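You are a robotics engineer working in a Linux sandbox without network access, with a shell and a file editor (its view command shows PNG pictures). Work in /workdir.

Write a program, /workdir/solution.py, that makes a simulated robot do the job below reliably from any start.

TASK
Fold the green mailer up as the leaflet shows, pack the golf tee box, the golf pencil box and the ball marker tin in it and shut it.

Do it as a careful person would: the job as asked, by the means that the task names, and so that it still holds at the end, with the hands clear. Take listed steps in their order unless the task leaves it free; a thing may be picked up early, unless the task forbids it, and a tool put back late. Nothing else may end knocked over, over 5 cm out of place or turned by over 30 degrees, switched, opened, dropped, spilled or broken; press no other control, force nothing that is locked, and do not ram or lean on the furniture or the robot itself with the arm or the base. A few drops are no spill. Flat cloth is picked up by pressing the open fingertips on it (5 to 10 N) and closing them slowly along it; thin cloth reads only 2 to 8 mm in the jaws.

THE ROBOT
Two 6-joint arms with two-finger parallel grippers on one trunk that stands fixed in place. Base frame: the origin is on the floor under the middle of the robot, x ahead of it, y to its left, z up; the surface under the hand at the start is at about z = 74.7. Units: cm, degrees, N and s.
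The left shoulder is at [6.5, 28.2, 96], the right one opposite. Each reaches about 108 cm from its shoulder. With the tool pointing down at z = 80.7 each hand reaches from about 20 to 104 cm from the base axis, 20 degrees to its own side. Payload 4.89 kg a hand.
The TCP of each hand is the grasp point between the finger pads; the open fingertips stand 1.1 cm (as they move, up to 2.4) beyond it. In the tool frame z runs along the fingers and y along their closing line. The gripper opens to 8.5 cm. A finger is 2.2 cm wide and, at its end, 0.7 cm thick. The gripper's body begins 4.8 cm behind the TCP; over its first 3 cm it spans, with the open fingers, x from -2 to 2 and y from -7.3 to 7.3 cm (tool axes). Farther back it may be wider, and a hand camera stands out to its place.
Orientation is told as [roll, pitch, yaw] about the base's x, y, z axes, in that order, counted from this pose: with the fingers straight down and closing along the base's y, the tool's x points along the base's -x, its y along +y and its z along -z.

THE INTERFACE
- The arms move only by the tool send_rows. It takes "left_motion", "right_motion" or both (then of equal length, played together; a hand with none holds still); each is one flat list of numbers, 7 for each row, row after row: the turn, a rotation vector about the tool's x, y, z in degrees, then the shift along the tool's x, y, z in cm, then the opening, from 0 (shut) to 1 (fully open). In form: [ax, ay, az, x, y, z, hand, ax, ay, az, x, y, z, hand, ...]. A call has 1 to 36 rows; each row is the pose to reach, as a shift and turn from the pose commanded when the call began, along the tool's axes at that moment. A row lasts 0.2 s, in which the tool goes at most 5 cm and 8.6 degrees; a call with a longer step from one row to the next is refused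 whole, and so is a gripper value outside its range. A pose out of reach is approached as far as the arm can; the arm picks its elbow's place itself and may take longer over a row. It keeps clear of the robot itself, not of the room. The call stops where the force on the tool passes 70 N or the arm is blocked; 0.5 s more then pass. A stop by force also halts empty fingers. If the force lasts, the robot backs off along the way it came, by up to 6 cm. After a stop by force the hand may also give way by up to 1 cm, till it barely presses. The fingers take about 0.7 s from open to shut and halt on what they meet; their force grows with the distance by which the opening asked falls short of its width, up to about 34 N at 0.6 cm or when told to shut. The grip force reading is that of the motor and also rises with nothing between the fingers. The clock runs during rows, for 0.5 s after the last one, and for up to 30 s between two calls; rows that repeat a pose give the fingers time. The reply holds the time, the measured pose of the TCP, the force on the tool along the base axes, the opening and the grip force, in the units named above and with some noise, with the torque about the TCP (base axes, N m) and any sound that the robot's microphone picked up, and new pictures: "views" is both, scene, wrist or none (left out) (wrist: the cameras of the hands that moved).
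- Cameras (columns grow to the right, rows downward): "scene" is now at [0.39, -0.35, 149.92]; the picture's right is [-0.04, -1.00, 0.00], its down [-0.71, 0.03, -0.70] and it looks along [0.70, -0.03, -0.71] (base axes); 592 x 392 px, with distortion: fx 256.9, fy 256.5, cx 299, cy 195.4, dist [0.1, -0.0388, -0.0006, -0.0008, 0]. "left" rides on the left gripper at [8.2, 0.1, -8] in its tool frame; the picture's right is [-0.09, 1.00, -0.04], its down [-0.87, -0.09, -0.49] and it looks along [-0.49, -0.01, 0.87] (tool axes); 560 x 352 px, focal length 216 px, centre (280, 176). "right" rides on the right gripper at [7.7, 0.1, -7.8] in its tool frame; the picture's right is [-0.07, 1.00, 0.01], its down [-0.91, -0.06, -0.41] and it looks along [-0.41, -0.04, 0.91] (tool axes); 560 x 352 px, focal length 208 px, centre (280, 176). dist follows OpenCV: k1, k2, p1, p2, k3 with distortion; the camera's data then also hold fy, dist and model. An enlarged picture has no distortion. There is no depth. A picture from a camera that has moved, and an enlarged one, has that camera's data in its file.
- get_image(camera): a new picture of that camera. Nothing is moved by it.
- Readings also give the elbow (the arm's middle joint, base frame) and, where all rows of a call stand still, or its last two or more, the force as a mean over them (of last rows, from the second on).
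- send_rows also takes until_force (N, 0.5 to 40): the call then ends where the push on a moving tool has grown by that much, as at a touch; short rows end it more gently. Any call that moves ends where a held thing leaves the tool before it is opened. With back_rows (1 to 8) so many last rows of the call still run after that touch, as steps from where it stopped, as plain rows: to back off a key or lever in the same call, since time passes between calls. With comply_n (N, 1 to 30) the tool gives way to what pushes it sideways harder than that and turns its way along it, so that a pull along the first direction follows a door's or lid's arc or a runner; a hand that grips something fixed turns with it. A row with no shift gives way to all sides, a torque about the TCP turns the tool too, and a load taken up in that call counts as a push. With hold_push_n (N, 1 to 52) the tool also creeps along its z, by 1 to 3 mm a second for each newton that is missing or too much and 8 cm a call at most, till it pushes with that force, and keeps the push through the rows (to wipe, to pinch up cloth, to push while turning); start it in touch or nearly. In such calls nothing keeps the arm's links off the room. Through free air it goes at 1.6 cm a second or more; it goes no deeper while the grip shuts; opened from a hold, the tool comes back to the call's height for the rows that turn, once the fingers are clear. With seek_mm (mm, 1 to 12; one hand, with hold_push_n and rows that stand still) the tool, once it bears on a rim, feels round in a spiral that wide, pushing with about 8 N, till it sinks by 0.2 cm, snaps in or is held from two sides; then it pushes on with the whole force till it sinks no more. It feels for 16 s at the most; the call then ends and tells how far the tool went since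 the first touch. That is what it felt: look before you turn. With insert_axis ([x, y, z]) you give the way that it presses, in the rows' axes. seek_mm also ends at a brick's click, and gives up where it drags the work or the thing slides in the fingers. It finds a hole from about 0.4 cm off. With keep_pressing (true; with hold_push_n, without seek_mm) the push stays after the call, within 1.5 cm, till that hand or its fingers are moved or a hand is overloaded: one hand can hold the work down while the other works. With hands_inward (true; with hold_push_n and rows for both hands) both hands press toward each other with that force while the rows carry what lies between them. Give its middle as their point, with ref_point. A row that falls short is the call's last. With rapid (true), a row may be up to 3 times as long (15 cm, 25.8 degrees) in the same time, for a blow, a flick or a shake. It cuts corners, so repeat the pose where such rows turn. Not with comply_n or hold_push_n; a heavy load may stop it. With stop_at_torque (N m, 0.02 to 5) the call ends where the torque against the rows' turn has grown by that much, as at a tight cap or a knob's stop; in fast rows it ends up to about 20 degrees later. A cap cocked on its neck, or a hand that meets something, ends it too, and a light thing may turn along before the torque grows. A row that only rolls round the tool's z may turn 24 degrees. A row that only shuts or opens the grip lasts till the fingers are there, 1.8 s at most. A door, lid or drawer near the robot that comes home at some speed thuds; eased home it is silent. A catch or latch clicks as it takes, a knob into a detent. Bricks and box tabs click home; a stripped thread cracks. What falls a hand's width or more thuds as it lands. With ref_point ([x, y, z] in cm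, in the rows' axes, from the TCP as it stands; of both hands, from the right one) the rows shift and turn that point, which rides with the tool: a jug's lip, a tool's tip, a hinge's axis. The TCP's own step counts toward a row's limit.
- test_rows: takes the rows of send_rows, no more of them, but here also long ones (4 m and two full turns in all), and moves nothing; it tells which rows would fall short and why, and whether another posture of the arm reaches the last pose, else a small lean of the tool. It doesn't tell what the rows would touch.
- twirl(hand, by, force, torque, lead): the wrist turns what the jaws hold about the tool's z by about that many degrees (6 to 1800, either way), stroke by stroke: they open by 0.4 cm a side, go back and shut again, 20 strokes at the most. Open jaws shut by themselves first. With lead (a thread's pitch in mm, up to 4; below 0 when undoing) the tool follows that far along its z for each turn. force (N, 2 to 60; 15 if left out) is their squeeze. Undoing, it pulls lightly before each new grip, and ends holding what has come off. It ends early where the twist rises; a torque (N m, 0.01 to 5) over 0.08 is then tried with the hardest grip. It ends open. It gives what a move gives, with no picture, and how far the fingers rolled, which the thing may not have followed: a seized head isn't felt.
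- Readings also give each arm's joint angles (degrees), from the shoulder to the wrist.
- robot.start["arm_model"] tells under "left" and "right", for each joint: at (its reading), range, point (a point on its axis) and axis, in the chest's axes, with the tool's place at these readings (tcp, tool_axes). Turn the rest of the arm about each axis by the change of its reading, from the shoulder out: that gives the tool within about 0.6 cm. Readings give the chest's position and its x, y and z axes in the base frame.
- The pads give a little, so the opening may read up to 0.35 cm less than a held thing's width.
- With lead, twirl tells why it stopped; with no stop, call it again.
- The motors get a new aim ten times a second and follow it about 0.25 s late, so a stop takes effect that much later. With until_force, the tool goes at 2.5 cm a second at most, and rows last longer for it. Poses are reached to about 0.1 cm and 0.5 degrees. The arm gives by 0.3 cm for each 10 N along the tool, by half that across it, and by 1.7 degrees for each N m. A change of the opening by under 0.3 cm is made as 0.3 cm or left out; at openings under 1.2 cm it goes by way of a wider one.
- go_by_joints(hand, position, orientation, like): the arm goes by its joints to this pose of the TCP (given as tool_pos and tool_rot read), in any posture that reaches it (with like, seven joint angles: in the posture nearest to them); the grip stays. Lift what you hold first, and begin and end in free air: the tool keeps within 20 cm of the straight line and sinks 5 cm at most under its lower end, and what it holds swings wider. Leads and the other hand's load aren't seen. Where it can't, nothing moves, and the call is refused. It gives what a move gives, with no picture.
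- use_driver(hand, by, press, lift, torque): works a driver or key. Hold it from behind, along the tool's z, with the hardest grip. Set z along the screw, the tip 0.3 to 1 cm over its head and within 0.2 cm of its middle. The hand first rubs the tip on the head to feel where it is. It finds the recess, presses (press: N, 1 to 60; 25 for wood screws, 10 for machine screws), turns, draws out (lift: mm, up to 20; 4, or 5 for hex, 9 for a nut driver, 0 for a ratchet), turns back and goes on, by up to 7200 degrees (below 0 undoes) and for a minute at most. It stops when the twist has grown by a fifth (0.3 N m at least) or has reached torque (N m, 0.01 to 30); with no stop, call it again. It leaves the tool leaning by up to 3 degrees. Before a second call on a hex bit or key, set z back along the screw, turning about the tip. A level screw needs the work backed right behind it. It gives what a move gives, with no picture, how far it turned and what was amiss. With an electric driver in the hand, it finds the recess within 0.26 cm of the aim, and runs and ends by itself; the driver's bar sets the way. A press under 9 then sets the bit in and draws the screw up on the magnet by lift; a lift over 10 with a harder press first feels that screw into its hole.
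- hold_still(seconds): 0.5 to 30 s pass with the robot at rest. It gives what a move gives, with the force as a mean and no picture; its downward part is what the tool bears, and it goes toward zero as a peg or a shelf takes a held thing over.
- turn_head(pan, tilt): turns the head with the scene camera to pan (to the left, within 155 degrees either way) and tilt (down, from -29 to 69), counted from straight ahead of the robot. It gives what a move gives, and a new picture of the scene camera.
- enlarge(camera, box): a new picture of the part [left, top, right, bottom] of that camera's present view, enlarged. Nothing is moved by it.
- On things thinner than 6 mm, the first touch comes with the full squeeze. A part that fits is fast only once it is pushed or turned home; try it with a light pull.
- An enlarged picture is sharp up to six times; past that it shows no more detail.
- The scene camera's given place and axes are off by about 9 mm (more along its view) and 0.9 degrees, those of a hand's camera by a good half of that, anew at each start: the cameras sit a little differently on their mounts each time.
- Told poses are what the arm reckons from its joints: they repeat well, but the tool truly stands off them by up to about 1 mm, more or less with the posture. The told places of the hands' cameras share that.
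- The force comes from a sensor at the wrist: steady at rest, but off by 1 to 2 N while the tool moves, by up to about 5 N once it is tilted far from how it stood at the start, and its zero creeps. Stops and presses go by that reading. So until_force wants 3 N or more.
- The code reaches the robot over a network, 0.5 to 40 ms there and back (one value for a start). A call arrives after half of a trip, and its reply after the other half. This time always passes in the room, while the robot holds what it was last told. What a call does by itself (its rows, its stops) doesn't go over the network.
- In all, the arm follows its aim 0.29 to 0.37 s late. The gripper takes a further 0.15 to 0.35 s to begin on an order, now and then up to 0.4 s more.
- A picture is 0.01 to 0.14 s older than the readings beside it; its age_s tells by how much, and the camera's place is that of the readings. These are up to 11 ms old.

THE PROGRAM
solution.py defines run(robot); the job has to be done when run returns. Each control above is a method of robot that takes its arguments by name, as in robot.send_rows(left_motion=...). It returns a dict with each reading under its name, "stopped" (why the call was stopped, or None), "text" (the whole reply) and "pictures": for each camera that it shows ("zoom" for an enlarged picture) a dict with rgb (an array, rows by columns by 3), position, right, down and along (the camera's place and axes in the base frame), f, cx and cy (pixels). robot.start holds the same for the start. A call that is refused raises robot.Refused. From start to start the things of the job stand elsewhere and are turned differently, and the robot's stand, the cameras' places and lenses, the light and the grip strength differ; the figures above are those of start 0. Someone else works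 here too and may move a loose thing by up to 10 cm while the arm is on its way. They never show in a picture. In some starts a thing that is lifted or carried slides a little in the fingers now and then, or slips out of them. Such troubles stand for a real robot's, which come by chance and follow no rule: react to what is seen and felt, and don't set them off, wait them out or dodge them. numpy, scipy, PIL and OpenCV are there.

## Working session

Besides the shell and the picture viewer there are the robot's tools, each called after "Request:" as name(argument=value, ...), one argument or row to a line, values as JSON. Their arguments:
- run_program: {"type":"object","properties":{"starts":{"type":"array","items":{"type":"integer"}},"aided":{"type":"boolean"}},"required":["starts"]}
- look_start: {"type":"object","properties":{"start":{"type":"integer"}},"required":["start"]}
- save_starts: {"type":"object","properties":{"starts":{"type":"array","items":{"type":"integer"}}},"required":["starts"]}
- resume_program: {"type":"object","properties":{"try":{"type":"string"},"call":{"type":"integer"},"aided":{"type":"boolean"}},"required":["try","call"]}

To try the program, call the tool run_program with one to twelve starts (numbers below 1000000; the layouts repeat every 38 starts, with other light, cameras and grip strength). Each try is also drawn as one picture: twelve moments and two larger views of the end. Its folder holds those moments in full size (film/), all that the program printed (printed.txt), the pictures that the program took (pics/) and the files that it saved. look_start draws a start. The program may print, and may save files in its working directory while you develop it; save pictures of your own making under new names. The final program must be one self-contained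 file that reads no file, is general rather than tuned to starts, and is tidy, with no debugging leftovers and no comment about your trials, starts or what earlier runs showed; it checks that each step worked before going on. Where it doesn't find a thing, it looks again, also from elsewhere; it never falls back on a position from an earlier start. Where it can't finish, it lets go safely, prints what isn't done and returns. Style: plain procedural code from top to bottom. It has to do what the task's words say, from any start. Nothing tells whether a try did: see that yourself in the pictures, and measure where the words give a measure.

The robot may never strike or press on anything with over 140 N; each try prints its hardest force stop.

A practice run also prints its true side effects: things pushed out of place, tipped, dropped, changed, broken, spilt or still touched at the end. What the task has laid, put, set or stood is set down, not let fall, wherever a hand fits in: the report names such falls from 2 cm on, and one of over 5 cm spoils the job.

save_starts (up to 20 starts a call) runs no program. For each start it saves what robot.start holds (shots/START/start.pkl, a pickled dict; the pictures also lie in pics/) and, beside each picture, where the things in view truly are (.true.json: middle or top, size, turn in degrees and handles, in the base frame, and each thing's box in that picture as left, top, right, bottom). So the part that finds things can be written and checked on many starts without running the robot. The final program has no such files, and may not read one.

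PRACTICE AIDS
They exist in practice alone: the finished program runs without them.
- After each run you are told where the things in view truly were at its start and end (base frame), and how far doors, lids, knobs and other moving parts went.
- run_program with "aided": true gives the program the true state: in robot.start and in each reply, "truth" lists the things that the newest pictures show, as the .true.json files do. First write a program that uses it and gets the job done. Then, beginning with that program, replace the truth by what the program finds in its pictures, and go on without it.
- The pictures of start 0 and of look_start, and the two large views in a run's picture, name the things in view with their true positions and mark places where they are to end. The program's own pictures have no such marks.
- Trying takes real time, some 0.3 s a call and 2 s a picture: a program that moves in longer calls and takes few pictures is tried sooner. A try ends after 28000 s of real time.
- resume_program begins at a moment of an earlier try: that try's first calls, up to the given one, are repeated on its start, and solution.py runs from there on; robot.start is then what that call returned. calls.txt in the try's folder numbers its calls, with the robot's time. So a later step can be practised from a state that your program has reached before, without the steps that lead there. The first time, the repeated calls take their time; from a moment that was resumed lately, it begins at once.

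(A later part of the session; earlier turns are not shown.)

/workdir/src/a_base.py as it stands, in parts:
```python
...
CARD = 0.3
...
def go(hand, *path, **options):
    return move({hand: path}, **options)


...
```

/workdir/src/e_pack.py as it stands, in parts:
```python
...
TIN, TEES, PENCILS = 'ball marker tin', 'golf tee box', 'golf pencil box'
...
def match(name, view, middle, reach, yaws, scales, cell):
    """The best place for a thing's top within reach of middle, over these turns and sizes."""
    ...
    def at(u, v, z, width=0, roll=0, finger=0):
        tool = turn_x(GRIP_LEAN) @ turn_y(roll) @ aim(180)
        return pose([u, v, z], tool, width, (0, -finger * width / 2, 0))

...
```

```bash
cd /workdir && cat src/e_pack.py src/f_lid.py src/g_run.py src/z_dbg.py; cat dev/b.sh dev/logs.sh dev/r2.py
```

```text
# ---------------------------------------------------------------- finding the golf things

TIN, TEES, PENCILS = 'ball marker tin', 'golf tee box', 'golf pencil box'
SIZES = {TIN: (5.0, 5.0, 1.7), TEES: (8.7, 4.6, 1.8), PENCILS: (9.4, 3.4, 1.6)}
WORDS = {TEES: (('GOLF', 0.08, 0.49), ('TEES', 0.535, 0.92)), PENCILS: (('GOLF', 0.08, 0.39), ('PENCILS', 0.425, 0.92))}
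TRAY_FLOOR = 0.5


def top_face(name):
    """The marks on a thing's top: the words and stripe of a box, the blue disc of the tin with its surround."""
    face = np.zeros((200, 200), np.uint8)
    if name == TIN:
        return cv2.circle(face, (100, 100), 80, 255, -1)
    face[144:158] = 255
    for word, start, end in WORDS[name]:
        ink = cv2.putText(np.zeros((80, 400), np.uint8), word, (5, 60), cv2.FONT_HERSHEY_SIMPLEX, 2, 255, 7)
        left, top, width, height = cv2.boundingRect(ink)
        area = face[47:93, int(200 * start):int(200 * end)]
        area[:] = cv2.resize(ink[top:top + height, left:left + width], area.shape[::-1], interpolation=cv2.INTER_AREA)
    return face


def marks(name, view, grid, cell):
    """The same kind of marks as the picture shows them on a level grid."""
    red, green, blue = cv2.split(cv2.GaussianBlur(resample(view, view['rgb'], grid).astype(np.float32), (3, 3), 0))
    if name == TIN:
        return np.clip((blue - np.maximum(red, 0.8 * green)) / (blue + red + 30), 0.1, 0.3)
    window = np.ones((int(0.7 / cell) | 1,) * 2)
    paper, paper_blue = (cv2.morphologyEx(channel, cv2.MORPH_CLOSE, window) for channel in (red, blue))
    yellow = (paper - paper_blue) / (paper + paper_blue + 10)
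    return np.minimum((paper - red) / (paper + 20), 0.3) * (yellow > 0.08 if name == PENCILS else yellow < 0.35)


def match(name, view, middle, reach, yaws, scales, cell):
    """The best place for a thing's top within reach of middle, over these turns and sizes."""
    half = reach + 0.7 * SIZES[name][0]
    down, along = np.mgrid[-half:half:cell, -half:half:cell]
    grain = 0.012 * (np.indices(down.shape).sum(0) % 2).astype(np.float32)
    size = np.array(SIZES[name][:2]) * (1.25 if name == TIN else 1) / cell
    faces = [cv2.GaussianBlur(cv2.resize(top_face(name), tuple(np.round(size * scale).astype(int)),
                                         interpolation=cv2.INTER_AREA).astype(np.float32), (0, 0), 1.3) for scale in scales]
    best = {'score': -1}
    for yaw in yaws:
        grid = middle + np.dstack([along, -down, 0 * down]) @ turn_z(yaw).T
        seen = cv2.GaussianBlur(marks(name, view, grid, cell), (0, 0), 1) + grain
        for face in faces:
            _, score, _, (column, row) = cv2.minMaxLoc(cv2.matchTemplate(seen, face, cv2.TM_CCOEFF_NORMED))
            if score > best['score']:
                top = (grid[row, column] + grid[row + face.shape[0] - 1, column + face.shape[1] - 1]) / 2
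                length, width = SIZES[name][:2] * np.divide(face.shape[::-1], size)
                best = dict(score=score, top=top, yaw=yaw, length=length, width=width)
    return best


def spot(name, view, middle, reach):
    """Search a picture for a thing whose top lies at the height of middle, roughly and then closely."""
    steps = np.arange(0.9, 1.11, 0.02)
    if name == TIN:
        rough = match(name, view, middle - UP * 0.7, reach, [0], [1.05], 0.16)
        found = match(name, view, rough['top'], 1, [0], steps + 0.05, 0.07)
        return dict(found, top=found['top'] + UP * 0.7)
    rough = match(name, view, middle, reach, range(0, 360, 6), [0.96, 1.04], 0.16)
    return match(name, view, rough['top'], 0.5, rough['yaw'] + np.arange(-4.5, 5, 1.5),
                 [(a, b) for a in steps for b in (0.94, 1, 1.06)], 0.07)


def look_inside():
    go('right', pose([0, 0, 16], aim(180, 270, 4), OPEN), pose([0, 0, 13], aim(180, 270, 4), OPEN))
    wait(0.5)
    view = zoom('right', to_base([(u, v, 2) for u in (-8, 8) for v in (-5.5, 5.5)]))
    keep('inside', [view], dict(D['T']))  #DBG
    return view


def find_thing(name):
    """Look over the table right of the mailer, then round it, then into it."""
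    for x, y, reach in ((62, -17, 32), (42, -15, 20), (78, -15, 20), (model['x'], model['y'], 30), (62, -45, 30)):
        middle = np.array([x, y, model['z'] + TRAY_FLOOR + SIZES[name][2]])
        area = middle + reach * np.array([(1, 0, 0), (-1, 0, 0), (0, 1, 0), (0, -1, 0)])
        for camera in ('scene', 'right'):
            view = zoom(camera, area, 0.05)
            found = spot(name, view, middle, reach)
            told(name, camera, found, view)  #DBG
            if found['score'] > (0.75 if name == TIN else 0.55):
                return found
    found = spot(name, look_inside(), to_base([0, 0, CARD + SIZES[name][2]]), 6)
    if found['score'] < 0.5:
        raise RuntimeError('the %s was not found' % name)
    return found


# ---------------------------------------------------------------- packing

GRIP_LEAN = 12   # keeps the hand clear of the upright lid


def pick_up(name, found, attempt):
    """Take a thing across its width, after a last look from close by; returns its measured size."""
    def over(z, width):
        heading = (found['yaw'] - model['yaw']) % 180 + 180
        tip = to_mailer(found['top']) + UP * z + turn_z(heading) @ [1.0 * (name == PENCILS), 0, 0]
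        return pose(tip, aim(heading - 90, heading, GRIP_LEAN), width)

    if name == TIN:
        others = [find_thing(other)['top'] - found['top'] for other in (TEES, PENCILS)]
        nearest = min(others, key=np.linalg.norm)
        found['yaw'] = np.degrees(np.arctan2(nearest[1], nearest[0])) + 30 * attempt
    for height, reach in ((14, 12), (4, 3), (4, 3)):
        before = found
        go('right', over(height, OPEN))
        wait(0.5)
        view = zoom('right', before['top'] + (reach + 5) * np.array([(1, 0, 0), (-1, 0, 0), (0, 1, 0), (0, -1, 0)]), 0)
        found = spot(name, view, before['top'], reach)
        told(name, 'close', found, view)  #DBG
        if found['score'] < 0.45:
            raise RuntimeError('the %s is no longer there' % name)
        if name == TIN:
            found['yaw'] = before['yaw']
        if height < 10 and np.linalg.norm(found['top'] - before['top']) < 1:
            break
    width, depth = found['width'] + 1.3, 0.5 - SIZES[name][2]
    go('right', *[over(1.5, width)] * 4)
    go('right', over(depth, width), step=0.4, until_force=5)
    reached = fingertip('right')[2] - to_mailer(found['top'])[2]
    if reached > -0.5:
        raise RuntimeError('the fingers did not get down beside the %s' % name)
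    go('right', *[over(reached, w) for w in (width - 0.5, width - 1, width - 1.5, width - 2, 0, 0)])
    found['width'] = opening('right')
    show('gripped %.2f' % reached)  #DBG
    go('right', over(3, 0), step=1)
    if abs(opening('right') - SIZES[name][1]) > 0.8:
        raise RuntimeError('the %s is not in the fingers' % name)
    return dict(found, depth=-reached)


def stow(name, held):
    """Set the thing down in the mailer. The tin is pushed to the right, the tees to the left, and the pencils go between."""
    def at(u, v, z, width=0, roll=0, finger=0):
        tool = turn_x(GRIP_LEAN) @ turn_y(roll) @ aim(180)
        return pose([u, v, z], tool, width, (0, -finger * width / 2, 0))

    def check_grip():
        if opening('right') < held['width'] - 0.6:
            raise RuntimeError('the %s slipped out of the fingers' % name)

    side = {TIN: 1, TEES: -1, PENCILS: 0}[name]
    u = side * 1.1 or (state[TEES] - state[TIN]) / 2 + 0.3
    middle = 2.2 if name == TIN else 0.2
    v = middle - 1.0 * (name == PENCILS)
    floor = CARD + SIZES[name][2] - held['depth']
    start = fingertip('right')
    if start[0] > 10:
        go('right', (state['right'][0] + UP * (10 - start[2]), *state['right'][1:]), at(max(17, start[0] - 10), v - 1, 10), step=2)
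    check_grip()
    for _ in range(3):
        go('right', at(u, v, 10), step=2)
        check_grip()
        expected = to_base([u, middle, 10 + held['depth']])
        view = take_picture('right')
        found = spot(name, view, expected, 2)
        told(name, 'held', found, view)  #DBG
        if found['score'] > 0.45:
            v = np.clip(v + middle - to_mailer(found['top'])[1], -1.8, 2.3)
        go('right', at(u, v, 9.5))
        go('right', at(u, v, floor - 0.4), step=0.4, until_force=4)
        check_grip()
        z = fingertip('right')[2]
        show('down %.2f/%.2f u %.2f v %.2f' % (z, floor, u, v))  #DBG
        if z < floor + 0.9:
            break
    if z > floor + 2.5:
        raise RuntimeError('the %s does not go into the mailer' % name)
    width = held['width'] + 0.5
    go('right', *[at(u + 0.12 * (side == 0), v, z, width)] * 4)
    if side:
        edges = np.linspace(u - side * width / 2, side * (7.35 - held['width']), 8)
        go('right', *[at(edge, v, CARD + 0.65, w, -side * np.degrees(np.arcsin(1.65 / w)), -side)
                      for edge, w in zip(edges, np.linspace(width, 3.4, 8))], step=0.4, spin=4)
        show('pushed')  #DBG
        go('right', at(0, v, 4, 3.4, -side * 10), step=1)
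        u, width = 0, 3.4
    go('right', at(u, v, 4, width), at(u, v, 12, width), step=1.5)
    state[name] = held['width']


def pack(name):
    for attempt in range(6):
        show('== pack %s %d' % (name, attempt))  #DBG
        try:
            stow(name, pick_up(name, find_thing(name), attempt))
            view = look_inside()
            found = spot(name, view, to_base([0, 0, CARD + SIZES[name][2]]), 6)
            told(name, 'inside', found, view)  #DBG
            packed = found['score'] > 0.45
        except RuntimeError as trouble:
            print('pack the %s: %s' % (name, trouble))
            let_go()
            packed = False
        look()
        if packed:
            return
    raise RuntimeError('could not pack the ' + name)


# ---------------------------------------------------------------- the lid

def fold_wing(hand, attempt):
    sign, holder = SIDE[hand], OTHER[hand]

    def push(angle, gap=0, out=0):
        c, s = cos_sin(angle)
        tool = turn_z(-sign * np.interp(angle, (60, 140), (0, 15))) @ aim(180, OUTWARD[hand], 56)
        return against([sign * (7.7 + 4.8 * c + out), 5.65 - 4.8 * s, 13.2], np.array([-sign * s, -c, 0]), tool, gap)

    pinch_front_wall(holder, 2.6)
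    go(holder, on_front_wall(holder, 2.6, up=-0.4))
    go(hand, push(0, -6, 7), push(0, 2.5, 7), push(0, 2.5))
    go(hand, *[push(angle) for angle in range(0, 151, 10)], push(157 + 8 * attempt), step=1)
    show('wing')  #DBG
    wait(10)
    go(hand, *[push(angle) for angle in range(150, 59, -15)], push(60, 0, 7), step=2)
    release_front_wall(holder, 2.6)
    model[hand + ' wing'] = 88


def on_tuck(lid, tuck, r, out=0):
    """The point r from the tuck's crease and out from its mid-plane, at these fold angles."""
    (c1, s1), (c2, s2) = cos_sin(lid), cos_sin(lid + tuck)
    return np.array([1, 5.65 - 10.97 * s1 - r * s2 + out * c2, 7.43 + 10.97 * c1 + r * c2 + out * s2])


def hold_by_the_rim():
    press_on('right', [8.48, 0, 7.6], aim(180, 0, 45), 22)


def fold_tuck(attempt):
    def grip(lid, tuck, width=0, r=3.5):
        return pose(on_tuck(lid, tuck, r), turn_x(lid + tuck) @ aim(90), width)

    lid, tuck = model['lid'], model['tuck']
    hold_by_the_rim()
    go('left', pose([-10, 0, 31], aim(90), 5), grip(lid, tuck, 5, 10), grip(lid, tuck, 5), step=3)
    go('left', *[grip(lid, tuck, width) for width in (3, 1.5, 0, 0, 0)])
    if not 0.1 < opening('left') < 0.7:
        raise RuntimeError('the tuck is not between the fingers')
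    go('left', *[grip(*angles) for angles in np.linspace((lid, tuck), (-10, 96), 24)], step=1)
    show('tuck')  #DBG
    wait(10)
    go('left', *[grip(*angles) for angles in np.linspace((-10, 96), (0, 46), 11)],
       *[grip(0, 46, width) for width in (1.3, 2, 4, 4)], grip(0, 46, 4, 11), step=2)
    lift_off('right')
    model.update(lid=0, tuck=45)


def shut_lid(attempt):
    def astride(lid, tuck, r, width=None):
        """Open jaws over the tuck's crease: the front finger on the tuck, the back one on the lid."""
        front = on_tuck(lid, tuck, r, CARD / 2)
        c, s = cos_sin(lid)
        width = width or 5.65 + (CARD / 2 - (front[2] - 7.43) * s) / c - front[1]
        return pose(front + [0, width / 2, max(0, 0.42 / np.tan(np.radians(lid + tuck)))], aim(90), width)

    def back_finger(v, z, width=OPEN):
        return pose([1, v - width / 2, z], aim(90), width)

    hold_by_the_rim()
    go('left', pose([-10, 0, 31], aim(90), 6.3), pose([1, 3, 29], aim(90), 6.3), astride(0, 30, 5.3, 6.3), step=2)
    go('left', *[astride(tuck / 20, tuck, 5.3, 6.3) for tuck in range(35, 111, 5)], step=1)
    go('left', *[astride(lid, np.interp(lid, (59, 71), (116, 107)), np.interp(lid, (8, 53, 71), (5.3, 3.8, 2.4)))
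                 for lid in range(8, 72, 3)], step=0.6)
    show('tucked'); snap()  #DBG
    if go('left', back_finger(1.7, 8.9, 7.8), back_finger(1.7, 8.9), back_finger(0, 9), back_finger(-2, 8.5),
          back_finger(-3.5, 8), step=0.5, until_force=20):
        raise RuntimeError('the lid is blocked')
    go('left', back_finger(-3.5, 7.1), step=0.2)
    show('shut')  #DBG
    wait(10)
    go('left', back_finger(-3.5, 13), step=1.5)
    lift_off('right')
    model.update(lid=90, tuck=90)


# ---------------------------------------------------------------- the job

def let_go():
    """Open the fingers a little and draw both hands back and up."""
    for hand in HANDS:
        position, axes = measured(hand)
        width = min(OPEN, opening(hand) + 1.5)
        clear = position - axes[:, 2] * np.clip(model['z'] + 28 - position[2], 1, 14)
        try:
            go(hand, *[(position + UP * 0.2, axes, width)] * 4, (clear, axes, width), step=2)
        except (RuntimeError, state['robot'].Refused) as trouble:
            print('The %s hand could not draw back: %s' % (hand, trouble))


def work(name, action, is_done, folds=(), tries=4):
    """Carry out one step and look at the result, again if need be."""
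    for attempt in range(tries):
        show('== %s %d' % (name, attempt))  #DBG
        try:
            action(attempt)
        except RuntimeError as trouble:
            print('%s: %s' % (name, trouble))
            show('TROUBLE'); snap()  #DBG
            let_go()
        look(*folds)
        if is_done():
            return
    raise RuntimeError('could not ' + name)


def fold_tray():
    work('raise the front wall', fold_front_wall, lambda: model['front wall'] > 64, ['front wall'], 6)
    work('raise the back wall', fold_back_wall, lambda: model['back wall'] > 77, ['back wall'])
    for hand in HANDS:
        ears = [hand + ' front ear', hand + ' back ear']
        work('fold the %s ears' % hand, lambda attempt: fold_ears(hand, attempt),
             lambda: min(model[ear] for ear in ears) > 62, ears)
    for hand in ('right', 'left'):
        work('lock the %s side' % hand, lambda attempt: fold_side(hand, attempt), lambda: hand + ' inner wall' in state['locked'], (), 1)


def close_mailer():
    for hand in HANDS:
        work('fold the %s wing' % hand, lambda attempt: fold_wing(hand, attempt), lambda: model[hand + ' wing'] > 76, [hand + ' wing'])
    work('fold the tuck', fold_tuck, lambda: model['tuck'] > 33, ['tuck'])
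    work('shut the lid', shut_lid, lambda: model['lid'] > 85, ['lid', 'tuck'], 1)


def run(robot):
    state.clear()
    state.update(robot=robot, reading=robot.start, clicks=0, lens={}, locked={})
    model.clear()
    model.update({key: 0.0 for key in [*PANELS, *PLACE]}, z=75.0)
    for hand in HANDS:
        state[hand] = (*measured(hand), min(OPEN, opening(hand)))
        state['lens'][hand] = dict(robot.start['pictures'][hand], camera=hand, hand=measured(hand))
    spy()  #DBG
    try:
        place_blank()
        fold_tray()
        for name in (TIN, TEES, PENCILS):
            pack(name)
        close_mailer()
    except (RuntimeError, robot.Refused) as trouble:
        let_go()
        print('Not finished: %s' % trouble)

# ---- debugging
import pickle, builtins
np.set_printoptions(precision=2, suppress=True, linewidth=200)
D = dict(calls=0, T={}, fresh=[], n=0)
def print(*a):
    with open('log.txt', 'a') as f: f.write(' '.join(' '.join(str(x) for x in a).split()) + '\n')
def note(r):
    tr = r.get('truth') or []
    for t in tr: D['T'][t['name'].replace('green mailer ', '').replace('lid wing', 'wing').replace(' flap', '')] = dict(t, at=D['calls'])
    for l in r.get('text', '').split('\n'):
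        if 'heard' in l or 'short' in l: print('  >>#%d' % D['calls'], l[:230])
    if r.get('stopped') and 'held thing' not in r['stopped'] and D.get('warn', 1): print('  STOP#%d' % D['calls'], r['stopped'][:90])
class Spy:
    def __init__(s, r): s.r = r; s.Refused = r.Refused
    def __getattr__(s, k):
        def f(**a):
            r = getattr(s.r, k)(**a); D['calls'] += 1; D['warn'] = a.get('until_force', 99) > 5; note(r); return r
        return f
def spy(): note(state['robot'].start); state['robot'] = Spy(state['robot']); D['z'] = D['T'].get('green mailer', {}).get('foot_top_z', [0])[0]
def short(n): return ''.join(w[0] for w in n.split()).upper()
def fresh(): return {k: t for k, t in D['T'].items() if t['at'] > D['calls']-3}
def show(tag):
    s = '%s #%d' % (tag, D['calls'])
    if not tag.startswith('=='):
        for h in HANDS: s += ' %s%.2f F%s' % (h[0].upper(), opening(h), ','.join('%.0f' % x for x in force(h)))
        m = D['T'].get('green mailer')
        if m: s += ' M%s,%.0f t%s' % (','.join('%.1f' % x for x in to_mailer(m['centre'])[:2]), m['yaw']-model['yaw'], m['tilt'])
        s += ' ' + ' '.join('%s=%.0f' % (short(n), t['now']) for n, t in fresh().items() if t['at'] == D['calls'] and abs(t.get('now', 0)) > 2.5 and (abs(t['now']-90) > 5.5 or n in ('lid', 'tuck')))
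    print(s)
def compare(tag, views):
    m = D['T'].get('green mailer'); T = fresh()
    s = '%s #%d t%.0f at %s ag %.2f' % (tag, D['calls'], state['reading']['time'], ','.join('%.1f' % model[k] for k in PLACE), agreement(views, model))
    if m: s += ' err %s,%.1f z%.2f' % (','.join('%.2f' % x for x in to_mailer(m['centre'])[:2]), m['yaw']-model['yaw'], D['z']-model['z'])
    for n in PANELS:
        t = T.get(n, {}).get('now', model[n])
        if abs(t-model[n]) > 4 or 5 < abs(t) < 85 or t > 95: s += ' %s=%.0f' % (short(n), model[n]) + ('/%.0f' % t if n in T else '')
    print(s); pickle.dump((dict(model), {k: v for k, v in state.items() if k not in ('robot', 'reading')}, D['calls'], D['z']), open('st%03d.pkl' % D['calls'], 'wb'))
    ims = []
    for v in views:
        im = v['rgb'].copy(); d = draw(v, model, im.shape[1::-1]); im[cv2.Canny((d*127+128).astype('u1'), 100, 200) > 0] = (255, 0, 255); k = 350/im.shape[0]
        ims.append(cv2.resize(im, (int(im.shape[1]*k), 350), interpolation=cv2.INTER_AREA))
    cv2.imwrite('fit%03d.jpg' % D['calls'], np.hstack(ims)[..., ::-1])
def keep(tag, views, *a):
    pickle.dump(([{k: x for k, x in v.items() if k not in ('green', 'known', 'tint')} for v in views], dict(model), a, fresh(), {k: v for k, v in state.items() if 'tint' in k}), open('%s%03d.pkl' % (tag, D['calls']), 'wb'))
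def snap(): zoom('scene', to_base([(-20, -10, 0), (20, -10, 0), (-20, 10, 15), (20, 10, 15)]), 0)
def restore(robot, path):
    m, s, D['calls'], z = pickle.load(open(path, 'rb')); model.update(m); state.update(s, robot=robot, reading=robot.start); spy(); D['z'] = z; wait(.5)
def told(name, tag, f, view):
    t = D['T'].get(name); s = ' %s #%d %.2f at %s %.0f LW %.1f,%.1f' % (tag, D['calls'], f['score'], to_mailer(f['top'])[:2], (f['yaw']-model['yaw']) % 180, f['length'], f['width'])
    if t: s += ' err %s %.0f true %s age %d' % (to_mailer([*t['centre'][:2], t['foot_top_z'][1]])-to_mailer(f['top']), (t['yaw']-f['yaw']+90) % 180-90 if name != TIN else 0, t['size'][:2], D['calls']-t['at']) + (' tilt %s' % t['tilt'] if t['tilt'] else '')
    print(s); im = view['rgb'].copy()
    q = f['top'] + np.array([(-1, -1, 0), (1, -1, 0), (1, 1, 0), (-1, 1, 0)])*[f['length']/2, f['width']/2, 0] @ turn_z(f['yaw']).T
    cv2.polylines(im, [project(view, q).astype('i4')], True, (255, 0, 255)); cv2.imwrite('it%03d.jpg' % D['calls'], im[..., ::-1]); keep('it', [view], name, t, f)
#!/bin/bash
cd /workdir/src; cat [a-g]_*.py z_dbg.py "$@" > ../solution.py; python3 -m py_compile ../solution.py
#!/bin/bash
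# logs.sh N [grep pattern]
cd /workdir; for d in $(ls -d runs/* | tail -${1:-1}); do echo "### $d"; grep -E "${2:-.}" $d/log.txt; tail -6 $d/printed.txt; done
def fold_tray():
    c = np.array(D['T']['golf pencil box']['centre']); V = [take_picture('scene'), zoom('scene', c + np.array([(-15, -15, 0), (15, 15, 0), (-15, 15, 0), (15, -15, 0)]))]
    go('right', (c + [1, 0, 18], DOWN, 8.5)); wait(.5); V.append(take_picture('right')); keep('items', V, dict(D['T']))
def close_mailer(): pass
```

```bash
cd /workdir; cat dev/t4.py; ls runs | tail; ls runs/030_start0 | head -80; cat dev/fits.py dev/sheet.py
```

```text
import pickle, glob, time, geom
for f in 'a_base', 'b_see', 'e_pack': exec(open('../src/%s.py' % f).read())
for f in sorted(glob.glob('/workdir/runs/031*/items*.pkl')):
    V, m, (T,), _, _ = pickle.load(open(f, 'rb')); model.clear(); model.update(m); t0 = time.time()
    for n in SIZES:
        t = T[n]; s = n[-7:]
        for v in V[1:]:
            r = spot(n, v, np.array([*T[PENCILS]['centre'][:2], m['z']+.5+SIZES[n][2]]), 15)
            s += ' | %.2f %s %.0f %.1f %.1f' % (r['score'], np.round(r['top'][:2]-t['centre'][:2], 1), (r['yaw']-t['yaw']+180) % 360-180, r['length']-t['size'][0], r['width']-t['size'][1])
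        print(s)
print(time.time()-t0)
model.update(x=0, y=0, z=0, yaw=0)
TRAY = dict(front=90, back=90, **{n+k: 90 for n in 'LR' for k in ('fe', 'be', 'out', 'top', 'in')})
def at(u, v, z, width=0, roll=0, finger=0): return pose([u, v, z], turn_x(GRIP_LEAN) @ turn_y(roll) @ aim(180), width, (0, -finger * width / 2, 0))
for side, W, v in ((1, 5.3, 2.2), (-1, 4.9, .2)):
    print('down', geom.clear(at(side*1.1, v, .8, W+.5), TRAY, .6))
    for e, w in zip(np.linspace(side*(1.1-W/2-.25), side*(7.35-W), 4), np.linspace(W+.5, 3.4, 4)): print('%.1f' % e, geom.clear(at(e, v, .95, w, -side*np.degrees(np.arcsin(1.65/w)), -side), TRAY, .6))
print(geom.clear(at(0, -1.8, .8, 4), TRAY, .6), '|', geom.clear(pose([0, 0, 13], aim(180, 270, 4), OPEN), TRAY, 2))
025_start2
026_start2
027_start2
028_start2
029_start2
030_start0
031_start1
031_start15
031_start16
031_start17
cal031.pkl
calls.txt
film
film.png
fit005.jpg
fit015.jpg
fit031.jpg
fit050.jpg
fit085.jpg
fit103.jpg
fit121.jpg
fit148.jpg
fit172.jpg
fit186.jpg
fit200.jpg
fit215.jpg
fit234.jpg
log.txt
look050.pkl
look085.pkl
look103.pkl
look121.pkl
look148.pkl
look172.pkl
look186.pkl
look200.pkl
look215.pkl
look234.pkl
pics
printed.txt
solution.py
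st005.pkl
st015.pkl
st031.pkl
st050.pkl
st085.pkl
st103.pkl
st121.pkl
st148.pkl
st172.pkl
st186.pkl
st200.pkl
st215.pkl
st234.pkl
import sys, glob
from PIL import Image, ImageDraw
run = sorted(glob.glob('/workdir/runs/%s*' % sys.argv[1].strip('-')))[-1]
ims = [Image.open('%s/fit%03d.jpg' % (run, int(n))) for n in sys.argv[2].split(',')]
W = Image.new('RGB', (min(1500, max(i.width for i in ims)), 350*len(ims)))
for k, i in enumerate(ims): W.paste(i, (0, 350*k))
W.save('/workdir/pics/s.png')
import sys, glob, os
from PIL import Image, ImageDraw
run = sorted(glob.glob('/workdir/runs/%s*' % (sys.argv[1] if len(sys.argv) > 1 and sys.argv[1] != '-' else '')))[-1]
pat = sys.argv[2] if len(sys.argv) > 2 else 'pics/*zoom.png'
fs = sorted(glob.glob(run+'/'+pat))
if len(sys.argv) > 3: fs = eval('fs[%s]' % sys.argv[3]) if ':' in sys.argv[3] else [fs[int(i)] for i in sys.argv[3].split(',')]
w = int(sys.argv[4]) if len(sys.argv) > 4 else 520
h = int(w*0.66); nc = min(len(fs), 3 if w > 420 else 4)
if len(fs) == 4: nc = 2
W = Image.new('RGB', (nc*w, ((len(fs)+nc-1)//nc)*h))
for i, f in enumerate(fs):
    im = Image.open(f).convert('RGB'); im.thumbnail((w, h), Image.LANCZOS); ImageDraw.Draw(im).text((3, 3), os.path.basename(f), fill=(255, 0, 255))
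    W.paste(im, ((i % nc)*w, (i//nc)*h))
W.save('/workdir/pics/s.png'); print(run, len(fs))
```

```bash
cd /workdir && cat runs/030_start0/log.txt; cat dev/geom.py
```

```text
goal [ 68. 20. -88.] via [[68.0, 20.0, -88.0]] #2 L0.00 F-0,0,-0 R0.00 F-1,0,-0 M-0.0,1.0,-1 t0
hover #5 t7 at 73.8,22.1,-119.5 ag 0.93 err 0.56,0.11,-0.5 z0.40
touch [0.26 0.4 ] z 74.63 #8 L0.00 F0,2,2 R0.00 F-1,0,2 M0.6,0.1,-1 t0
slid #9 L0.00 F-2,3,5 R0.00 F1,-2,7 M3.2,-1.9,18 t0
goal [ 68. 20. -88.] via [[68.0, 20.0, -88.0]] #12 L0.00 F0,0,-0 R0.00 F-1,0,0 M0.4,0.5,-1 t0
hover #15 t32 at 70.5,20.9,-100.6 ag 0.92 err 0.54,0.12,-0.4 z0.14
touch [0.04 0.14] z 74.65 #18 L0.00 F1,2,1 R0.00 F-0,1,2 M0.5,0.1,-0 t0
slid #19 L0.00 F-0,4,6 R0.00 F-3,-2,7 M1.5,-1.3,8 t0
cal #31 t61 at 68.9,19.6,-92.4 ag 0.89 err -0.02,-0.08,0.4 z0.05
== raise the front wall 0 #31
press [-0.01 -0. -0.21] #36 L0.00 F1,-2,31 R0.00 F0,0,1 M-0.0,-0.1,0 t0
confirm [ 0.05 -0.11 -0.07] #37 L0.00 F1,-2,31 R0.00 F0,0,1 M-0.0,-0.1,0 t0
hook z 0.11 d 0.31 f 6.4 #40 L0.00 F1,-2,30 R8.55 F-0,-6,2 M-0.0,-0.1,0 t0
over #42 L0.00 F-0,1,29 R4.63 F-0,-7,7 M-0.0,0.2,0 t0 FW=140 LFE=-9 RFE=-9
look #50 t113 at 69.1,19.6,-91.4 ag 0.93 err -0.02,-0.03,-0.6 z0.05 FW=84
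== raise the back wall 0 #50
pinched #53 L0.00 F2,2,1 R0.28 F1,0,1 M-0.0,0.1,0 t0 FW=84
under #58 L2.32 F3,4,0 R0.28 F-0,1,2 M-0.1,-0.0,0 t7 L=-3 T=-9
press [0.02 0.14 0.05] #64 L2.32 F1,3,0 R0.00 F3,-3,21 M-0.3,0.1,-1 t0 FW=82 BW=9 T=-11
72 #66 L8.53 F2,4,-0 R0.00 F4,-1,22 M-0.2,0.2,-2 t0 FW=82 BW=67 L=10
press [0.05 0.02 0.09] #73 L8.53 F2,3,1 R0.00 F0,-2,25 M-0.3,0.2,-2 t0 FW=82
130 #75 L0.00 F1,2,2 R0.00 F0,-2,25 M-0.3,0.2,-2 t0 FW=82 BW=130 L=4
154 #76 L0.00 F2,11,18 R0.00 F-0,-1,25 M-0.3,0.2,-2 t0 FW=75 BW=145 LBE=-15 RBE=-15 L=11
look #85 t228 at 69.3,19.9,-92.9 ag 0.91 err 0.03,-0.03,-0.1 z0.05 FW=69 LBE=0/-22 RBE=0/-22
== fold the left ears 0 #85
pinched #88 L0.00 F1,2,0 R0.28 F-0,1,0 M0.1,-0.0,-0 t0 FW=69 RBE=-22
ear #91 L0.00 F1,4,0 R0.28 F2,-1,6 M0.0,0.1,-0 t0 LFE=148 LBE=-22 RBE=-22
ear #95 L0.00 F1,2,1 R0.32 F2,0,4 M0.1,0.1,-0 t0 LBE=140
look #103 t288 at 69.4,19.8,-92.7 ag 0.94 err 0.03,-0.05,-0.3 z0.05 FW=84 BW=79 LBE=82/81 RBE=0/-22
== fold the right ears 0 #103
pinched #106 L0.28 F1,1,1 R0.00 F0,0,0 M-0.1,0.0,-0 t0 FW=84 BW=79 LBE=81
ear #109 L0.28 F0,-1,7 R0.00 F2,1,1 M-0.1,0.0,-0 t0 RFE=149 BW=79 LBE=81 RBE=-22
ear #113 L0.32 F1,1,7 R0.00 F2,0,2 M-0.2,0.1,1 t0 LBE=81 RBE=142
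look #121 t345 at 69.5,19.9,-92.7 ag 0.94 err 0.03,-0.04,-0.3 z0.05 FW=84 BW=81 LFE=92/87 LBE=82/81 RBE=83/82
== lock the right side 0 #121
pinched #124 L0.28 F1,1,1 R0.00 F0,0,1 M0.0,0.1,-0 t0 FW=84 BW=80 LBE=81 RBE=82
roll #127 L0.28 F1,2,0 R0.00 F1,1,2 M-0.3,-0.1,-0 t16 FW=78 LOW=6 BW=81 LBE=81
up #130 L0.28 F0,1,8 R0.00 F1,0,0 M0.0,0.1,-0 t0 RWT=7 BW=81 LBE=81 RIW=6
over #131 L0.28 F1,1,9 R0.00 F1,0,2 M0.0,0.2,1 t0 RWT=61 BW=81 LBE=81 RIW=28
w2.5 #133 L0.32 F-0,2,8 R2.67 F-1,-1,1 M-0.1,0.2,1 t0 RWT=79 BW=82 LBE=81 RIW=84
w0 #134 L0.28 F0,2,9 R0.97 F-1,-1,-8 M0.1,0.3,1 t2 RWT=69 BW=82 LBE=81 RIW=111
slide 2.0 clicks 0 #135 L0.32 F1,3,7 R0.97 F4,-3,21 M0.0,0.2,1 t0 RWT=69 BW=82 LBE=81 RIW=111
slide 1.0 clicks 0 #136 L0.32 F1,4,6 R0.97 F7,-6,33 M0.0,0.2,1 t0 RWT=73 BW=82 LBE=81 RIW=107
slide 0.0 clicks 0 #137 L0.32 F1,4,6 R0.97 F6,-2,34 M0.0,0.2,1 t0 RWT=76 BW=82 LBE=81 RIW=104
slide -0.5 clicks 0 #138 L0.32 F1,3,6 R0.97 F6,-1,34 M0.0,0.2,1 t0 RWT=79 BW=83 LBE=81 RIW=102
>>#139 heard: click, click
slide -1.0 clicks 2 #139 L0.32 F1,4,6 R0.97 F7,-1,42 M0.0,0.2,1 t0 RWT=80 BW=83 LBE=81 RIW=100
look #148 t401 at 69.7,20.0,-92.4 ag 0.92 err 0.09,-0.23,-0.6 z0.05 LBE=84/81 RWT=40/80 RIW=95/99
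== lock the left side 0 #148
pinched #151 L0.00 F1,2,1 R0.28 F0,0,0 M0.2,0.1,0 t1 RWT=80 LBE=81 RIW=99
roll #154 L0.00 F2,3,1 R0.28 F-0,1,-1 M0.7,0.1,0 t11 RWT=80 RIW=99
up #157 L0.00 F0,2,0 R0.28 F1,-0,8 M0.1,0.1,-1 t1 LOW=84 LWT=7 RWT=80 LIW=6 RIW=99
over #158 L0.00 F0,-0,3 R0.32 F0,1,7 M0.1,0.2,-1 t0 LWT=73 RWT=80 LIW=12 RIW=99
w2.5 #160 L2.44 F2,-1,2 R0.28 F-1,1,5 M0.1,0.2,-1 t0 LWT=98 RWT=80 LIW=63 RIW=99
w0 #161 L0.97 F1,-2,-5 R0.28 F-1,2,6 M-0.0,0.3,-1 t2 LWT=70 RWT=80 LIW=110 RIW=99
slide 2.0 clicks 0 #162 L0.92 F-0,-6,31 R0.28 F-3,5,5 M-0.0,0.3,-1 t0 LWT=72 RWT=80 LIW=108 RIW=99
>>#163 heard: click, click
slide 1.0 clicks 2 #163 L0.97 F-0,-11,42 R0.28 F-4,5,4 M-0.0,0.3,-1 t0 LWT=84 RWT=80 LIW=97 RIW=99
look #172 t456 at 70.1,20.0,-92.4 ag 0.93 err 0.03,-0.26,0.4 z0.05 LWT=82/84 LIW=96/96 RFE=96 RWT=31/80 RIW=101/99
== fold the left wing 0 #172
pinched #175 L0.00 F1,2,1 R0.28 F0,-0,1 M0.1,0.0,0 t1 LWT=84 RWT=80 RIW=99
wing #178 L0.00 F1,3,1 R0.32 F1,-0,7 M0.2,0.3,-1 t0 LWT=84 RWT=80 RIW=99 LW=147
look #186 t501 at 70.3,19.8,-92.1 ag 0.92 err 0.04,-0.18,0.1 z0.05 LWT=74/84 RFE=98/90 RWT=29/80 RIW=103/99
== fold the right wing 0 #186
pinched #189 L0.28 F-1,-0,1 R0.00 F0,0,1 M-0.1,-0.1,0 t1 LWT=84 RWT=80 RIW=99
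wing #192 L0.32 F-0,-1,10 R0.00 F2,-0,2 M-0.1,0.0,0 t0 LWT=84 RWT=80 RIW=99 RW=151
look #200 t544 at 70.5,19.9,-91.6 ag 0.90 err 0.04,-0.18,-0.4 z0.05 LWT=64/84 LIW=95/96 RFE=101/90 RWT=30/80 RIW=102/99 RW=79/90
== fold the tuck 0 #200
press [-0.07 0.09 -0.04] #204 L0.00 F1,2,1 R0.00 F1,-0,22 M0.0,-0.2,-0 t0 RWT=80 RIW=99
tuck #207 L0.28 F2,2,2 R0.00 F1,-0,22 M0.0,-0.2,-0 t0 RWT=80 RIW=99 L=-5 T=94
look #215 t593 at 70.6,20.1,-91.7 ag 0.88 err 0.10,-0.27,-0.3 z0.05 T=45/48 LWT=57/84 LIW=100/96 RWT=35/80 RIW=102/99 RW=84/90
== shut the lid 0 #215
press [-0.1 0.03 -0.03] #220 L0.00 F2,3,1 R0.00 F0,-1,24 M0.1,-0.2,-0 t0 RWT=80 RIW=99 T=48
tucked #223 L7.80 F-0,0,7 R0.00 F0,0,24 M0.1,-0.2,-0 t0 RWT=80 RIW=99 L=61 T=113
shut #226 L8.53 F-1,0,5 R0.00 F0,-1,24 M0.1,-0.3,1 t0 LWT=84 RWT=80 RIW=99 L=91 T=88
look #234 t645 at 70.5,20.1,-91.0 ag 0.86 err 0.11,-0.23,-0.0 z0.05 LWT=56/84 LIW=103/96 RWT=37/80 RIW=107/99 RW=84/90
import numpy as np, cv2
from scipy.spatial.transform import Rotation as Rot
np.set_printoptions(precision=2, suppress=True, linewidth=200)
def rv(v): return Rot.from_rotvec(np.radians(np.asarray(v, float))).as_matrix()
def rz(a): return rv([0, 0, a])
def tip_len(w): return np.sqrt(5.715**2 - (w/2 - 0.544)**2) - 3.25
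def sym(h): return h + [(-u, v) for u, v in h[::-1]]
PAN = {'base': (None, None, None, sym([(8.83, -5.65), (8.83, 5.65)])),
 'front': ('base', (0, -5.65), (-1, 0), sym([(8.5, -12.92), (8.5, -5.65)])),
 'back': ('base', (0, 5.65), (1, 0), sym([(8.5, 5.65), (8.5, 12.93)])),
 'lid': ('back', (0, 12.93), (1, 0), sym([(7.7, 12.93), (7.7, 23.9)])),
 'tuck': ('lid', (0, 23.9), (1, 0), sym([(7.17, 23.9), (7.17, 28.4), (6.5, 29.9), (5.1, 30.45)]))}
for n, s in (('L', -1), ('R', 1)):
    m = lambda pts, t=1: [(s*u, t*v) for u, v in pts]
    ear = [(8.5, 6.03), (13.1, 6.03), (13.5, 6.43), (13.5, 11.15), (11.05, 12.5), (8.5, 12.68)]
    PAN[n+'fe'] = ('front', (s*8.5, 0), (0, -s), m(ear, -1)); PAN[n+'be'] = ('back', (s*8.5, 0), (0, -s), m(ear))
    PAN[n+'out'] = ('base', (s*8.83, 0), (0, -s), m([(8.83, -5.73), (16.13, -5.73), (16.13, 5.73), (8.83, 5.73)]))
    PAN[n+'top'] = (n+'out', (s*16.13, 0), (0, -s), m([(16.13, -5.3), (16.81, -5.3), (16.81, 5.3), (16.13, 5.3)]))
    PAN[n+'in'] = (n+'top', (s*16.81, 0), (0, -s), m([(16.81, -5.3), (23.7, -4.98), (23.7, 4.98), (16.81, 5.3)]))
    PAN[n+'wing'] = ('lid', (s*7.7, 0), (0, -s), m([(7.7, 13.15), (8.65, 13.27), (9.7, 13.62), (10.8, 14.3), (11.95, 15.25), (13.3, 16.85), (13.86, 17.9), (13.86, 21.0), (7.7, 23.25)]))
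def frames(A):
    F = {}
    for n, (par, h, ax, _) in PAN.items():
        if par is None: F[n] = (np.eye(3), np.zeros(3)); continue
        R = rv(np.r_[ax, 0]*A.get(n, 0)); h = np.r_[h, .15]; Rp, tp = F[par]
        F[n] = (Rp @ R, Rp @ (h - R @ h) + tp)
    return F
SAMP = {}
for n, (_, _, _, poly) in PAN.items():
    q = np.array(poly, 'f4'); pts = [(u, v) for u in np.arange(q[:, 0].min(), q[:, 0].max(), .35) for v in np.arange(q[:, 1].min(), q[:, 1].max(), .35) if cv2.pointPolygonTest(q, (float(u), float(v)), False) >= 0]
    for a, b in zip(q, np.roll(q, -1, 0)): pts += list(np.linspace(a, b, int(np.linalg.norm(a-b)/.2)+2))
    SAMP[n] = np.c_[np.array(pts), np.full(len(pts), .15)]
def prims(w):
    """name, kind, data in the tool frame"""
    t = tip_len(w); out = []
    for s in (-1, 1):
        fp = np.array([w/2+.73, t-4.45]); d = fp-[1.27, -7.69]; a = np.arctan2(d[1], d[0]) - np.arctan2(4.35, 3.706)
        el = np.array([3.06, -8.33]) + np.array([[np.cos(a), -np.sin(a)], [np.sin(a), np.cos(a)]]) @ [3.4, -.9]; cj = fp+[1.79, -.64]
        Y = lambda p: np.array([s*p[0], p[1]])
        out += [('pad', 'box', (np.array([0, s*(w/2+.35), t-1.9]), np.array([1.1, .35, 1.9]))),
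                ('fing', 'box', (np.array([0, s*(w/2+.95), t-2.6]), np.array([.75, .35, 1.9]))),
                ('foll', 'link', (Y(fp), Y(cj), .6, 1.35)), ('coup', 'link', (Y(cj), Y(el), .6, 1.3)),
                ('driv', 'link', (Y(el), Y([3.06, -8.33]), .6, .7)), ('spring', 'link', (Y(fp), Y([1.27, -7.69]), .6, 1.95))]
    out += [('palm', 'link', (np.array([-1.2, -7.8]), np.array([1.2, -7.8]), 3.0, 1.95)),
            ('body', 'cyl', (-30, -10.3, 3.9)), ('sbox', 'box', (np.array([-4.4, 0, -11]), np.array([.95, 1.5, 2.2]))),
            ('cam', 'cap', (np.array([8.8, 0, -9.5]), np.array([8.8, 0, -9.6]), 2.2)), ('brk', 'cap', (np.array([4, 0, -12.5]), np.array([8, 0, -10.3]), .7))]
    return out
def segd(P, a, b):
    t = np.clip((P-a) @ (b-a)/max(1e-9, (b-a) @ (b-a)), 0, 1); return np.linalg.norm(P-a-t[:, None]*(b-a), axis=1)
def sd(kind, d, P):
    if kind == 'cap': return segd(P, d[0], d[1])-d[2]
    if kind == 'box': q = np.abs(P-d[0])-d[1]
    if kind == 'link': q = np.c_[segd(P[:, 1:], d[0], d[1])-d[2], np.abs(P[:, 0])-d[3]]
    if kind == 'cyl': q = np.c_[np.hypot(P[:, 0], P[:, 1])-d[2], np.abs(P[:, 2]-(d[0]+d[1])/2)-(d[1]-d[0])/2]
_C = {}
def cloud(w):
    w = round(w, 1)
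    if w not in _C:
        G = np.stack(np.meshgrid(np.arange(-6.05, 11.5, .55), np.arange(-7.7, 7.8, .35), np.arange(tip_len(w), -30, -.5)), -1).reshape(-1, 3)
        d = np.min([sd(k, x, G) for _, k, x in prims(w)], 0); _C[w] = G[(d < .08) & (d > -.45)]
    return _C[w]
def clear(pose, A, lim=1.0, other=None, extra={}):
    """pose=(tcp,R,w) in the box frame"""
    p, R, w = pose; F = frames(A); pr = prims(w); out = []
    sets = {n: SAMP[n] @ F[n][0].T + F[n][1] for n in PAN}; sets.update(extra)
    if other is not None: sets['HAND'] = cloud(other[2]) @ other[1].T + other[0]
    for n, X in sets.items():
        P = (X-p) @ R; d = sorted((sd(k, x, P).min()-.15, m) for m, k, x in pr)
        if d[0][0] < (lim if n != 'HAND' else 3):
            nx = [e for e in d if e[1] not in ('pad', 'fing')][0]
            out.append('%s:%s %.1f' % (n, d[0][1], d[0][0]) + (' (%s %.1f)' % nx[::-1] if nx[0] < lim and nx != d[0] else ''))
    c = cloud(w); z = (c[c[:, 2] < -2] @ R.T + p)[:, 2].min()
    if z < 2: out.append('TABLE %.1f' % z)
    return '; '.join(out)
# arm: returns joint angles and link points for a world pose (usual posture)
def ik(hand, p, R):
    s = 1 if hand == 'left' else -1; M = np.diag([1, s, 1.]); p = M @ p; z = M @ R[:, 2]; x = M @ R[:, 0]
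    w2 = p - 24.2*z; base = np.array([6, 42, 96.]); d = w2-base; r = np.hypot(d[0], d[1])
    if r < 13.4: return None
    az = np.arctan2(d[1], d[0]) + np.arcsin(13.33/r); e = np.array([np.cos(az), np.sin(az), 0]); n = np.array([-np.sin(az), np.cos(az), 0])
    a5 = np.cross(z, n); a5 /= np.linalg.norm(a5); w1 = w2-9.97*a5; q = w1-base; a, b = q @ e, q[2]; D = np.hypot(a, b)
    if D > 81.7: return None
    el = np.arccos(np.clip((D*D-42.5**2-39.22**2)/(2*42.5*39.22), -1, 1)); sh = np.arctan2(a, b)-np.arctan2(39.22*np.sin(el), 42.5+39.22*np.cos(el))
    j4 = sh+el+np.arctan2(a5[2], a5 @ e); j5 = np.arccos(z @ n); j6 = np.arctan2(np.cross(-a5, x) @ -z, -a5 @ x)
    E = base+42.5*(np.sin(sh)*e+[0, 0, np.cos(sh)])
    return np.degrees([-az, sh, el, j4, j5, j6]), [M @ v for v in (base-13.8*n, E-13.8*n, E, w1+12.7*n, w1+15*n, w1, w1-2*a5, w2)], D
if __name__ == '__main__':
    D = np.diag([-1., 1, -1]); E = lambda a: Rot.from_euler('xyz', a, degrees=True).as_matrix() @ D
    print(ik('left', np.array([32.84, 22.27, 78.47]), E([-0.1, 0.1, -78.8]))[0], [12.6, 5.6, 149.6, 155.2, 90.1, -66.2])
    print(ik('right', np.array([49.17, 16.88, 77.76]), E([0.0, 34.8, -78.9]))[0], [32.7, 44.3, 98.5, 157.2, 57.9, 115.8])
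    from util import *
    fs = sorted(glob.glob('/workdir/runs/003_start19/pics/*zoom.png')); ims = []
    for f, w, roll in zip(fs, (0, 0, 8.5), (0, 90, 0)):
        c = load(f); p = np.array([45., 15., 100.]); a = p-c['position']; a /= np.linalg.norm(a); y = np.cross([0, 0, 1], a); y /= np.linalg.norm(y)
        R = np.c_[-a, y, np.cross(-a, y)] @ rz(roll); X = cloud(w) @ R.T + p - c['position']; z = X @ c['along']
        uv = np.c_[c['cx']+c['f']*(X@c['right'])/z, c['cy']+c['f']*(X@c['down'])/z]; im = np.clip(c['rgb']*1.8, 0, 255).astype('u1')
        dark = cv2.blur((c['rgb'].max(2).astype(int)-c['rgb'].min(2) < 22).astype('f4'), (3, 3))
        sc = lambda o: dark[np.clip(uv[:, 1]+o[1], 0, 390).astype(int), np.clip(uv[:, 0]+o[0], 0, 590).astype(int)][cloud(w)[:, 2] > -11].sum()
        o = max([(i, j) for i in range(-40, 40, 2) for j in range(-40, 40, 2)], key=sc)
        for x, y in uv+o: cv2.circle(im, (int(x), int(y)), 0, (255, 0, 0))
        ims.append(im[:390, 40:500])
    Image.fromarray(np.hstack(ims)).save('/workdir/pics/s.png')
```

```bash
cd /workdir && python3 - <<'E'
import re
p='src/e_pack.py'; s=open(p).read()
s=s.replace("""    rough = match(name, view, middle, reach, range(0, 360, 6), [0.96, 1.04], 0.16)
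    return match(name, view, rough['top'], 0.5, rough['yaw'] + np.arange(-4.5, 5, 1.5),
                 [(a, b) for a in steps for b in (0.94, 1, 1.06)], 0.07)
""","""    rough = match(name, view, middle, reach, range(0, 360, 6), [0.94, 1, 1.06], 0.16)
    turned = match(name, view, rough['top'], 4, rough['yaw'] + np.array([174, 180, 186]), [0.94, 1, 1.06], 0.16)
    return max((match(name, view, guess['top'], 0.5, guess['yaw'] + np.arange(-4.5, 5, 1.5),
                      [(a, b) for a in steps for b in (0.94, 1, 1.06)], 0.07) for guess in (rough, turned)),
               key=lambda found: found['score'])
""")
open(p,'w').write(s)
E
cd dev && python3 t4.py
```

```text
ker tin | 0.82 [0.1 0.3] -31 0.5 0.5 | 0.83 [ 0.1 -0. ] -31 0.2 0.2
tee box | 0.78 [0.3 0.1] -1 0.0 0.0 | 0.93 [0.2 0. ] -1 0.0 -0.3
cil box | 0.91 [0.2 0.2] 0 -0.1 -0.1 | 0.65 [0.1 0.1] 0 -0.1 -0.1
ker tin | 0.80 [0.3 0.4] 40 0.5 0.5 | 0.91 [-0.1  0.1] 40 0.2 0.2
tee box | 0.92 [0.2 0.3] 0 -0.1 -0.3 | 0.81 [-0.1  0.1] 0 0.1 -0.3
cil box | 0.92 [0.4 0.4] 0 -0.1 -0.2 | 0.84 [0.  0.2] 0 -0.1 -0.0
ker tin | 0.83 [0.  0.4] -180 1.1 1.1 | 0.88 [ 0.1 -0.1] -180 0.3 0.3
tee box | 0.93 [0.1 0.2] 0 -0.1 -0.3 | 0.85 [0.  0.1] 0 0.1 0.0
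cil box | 0.95 [0.1 0.4] 0 -0.1 -0.2 | 0.61 [-0.2  0.3] 0 -0.8 0.0
ker tin | 0.83 [0.2 0.4] 78 0.5 0.5 | 0.89 [0.1 0. ] 78 0.1 0.1
tee box | 0.93 [0.1 0.3] 0 -0.0 -0.2 | 0.91 [0.1 0. ] 0 -0.0 -0.2
cil box | 0.91 [0.2 0.4] -1 -0.2 -0.2 | 0.92 [0.2 0.1] -1 -0.2 -0.2
5.133055925369263
down base:pad 0.3; lid:sbox 0.3; Rtop:coup 0.4; Rin:coup 0.4
-1.8 base:pad 0.3; lid:sbox 0.3; Ltop:coup 0.1; Lin:coup 0.1
-0.5 base:pad 0.2; lid:sbox 0.3; Ltop:coup 0.4; Lin:coup 0.4
0.8 base:pad 0.2; lid:sbox 0.2; Ltop:coup 0.3; Lin:coup 0.3
2.0 base:pad 0.1; lid:sbox 0.1; Ltop:coup 0.5; Lin:driv 0.5
down base:pad 0.3; Ltop:coup 0.5; Lin:coup 0.5
1.6 base:pad 0.2; Rout:coup 0.5; Rtop:coup -0.1; Rin:coup -0.1
0.3 base:pad 0.2; Rtop:coup 0.3; Rin:coup 0.3
-1.1 base:pad 0.2; Rtop:coup 0.4; Rin:coup 0.4
-2.4 base:pad 0.1
base:pad 0.3; front:palm 0.3 | tuck:sbox 0.9
```

```bash
cd /workdir && python3 - <<'E'
p='src/e_pack.py'; s=open(p).read()
s=s.replace("""        edges = np.linspace(u - side * width / 2, side * (7.35 - held['width']), 8)
        go('right', *[at(edge, v, CARD + 0.65, w, -side * np.degrees(np.arcsin(1.65 / w)), -side)
                      for edge, w in zip(edges, np.linspace(width, 3.4, 8))], step=0.4, spin=4)
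""","""        # The inner finger pushes; the hand rolls so that the outer one rises over the thing.
        edges = np.linspace(u - side * width / 2, side * (7.35 - held['width']), 8)
        widths = [width, width, *np.linspace(width, 3.4, 6)]
        go('right', *[at(edge, v, CARD + 0.65, w, -side * np.degrees(np.arcsin(rise / w)), -side)
                      for edge, w, rise in zip(edges, widths, [0.5, 1.1] + [1.65] * 6)], step=0.4, spin=4)
""")
s=s.replace("middle = 2.2 if name == TIN","middle = 2.0 if name == TIN")
open(p,'w').write(s)
E
dev/b.sh
```

```text
(no output)
```

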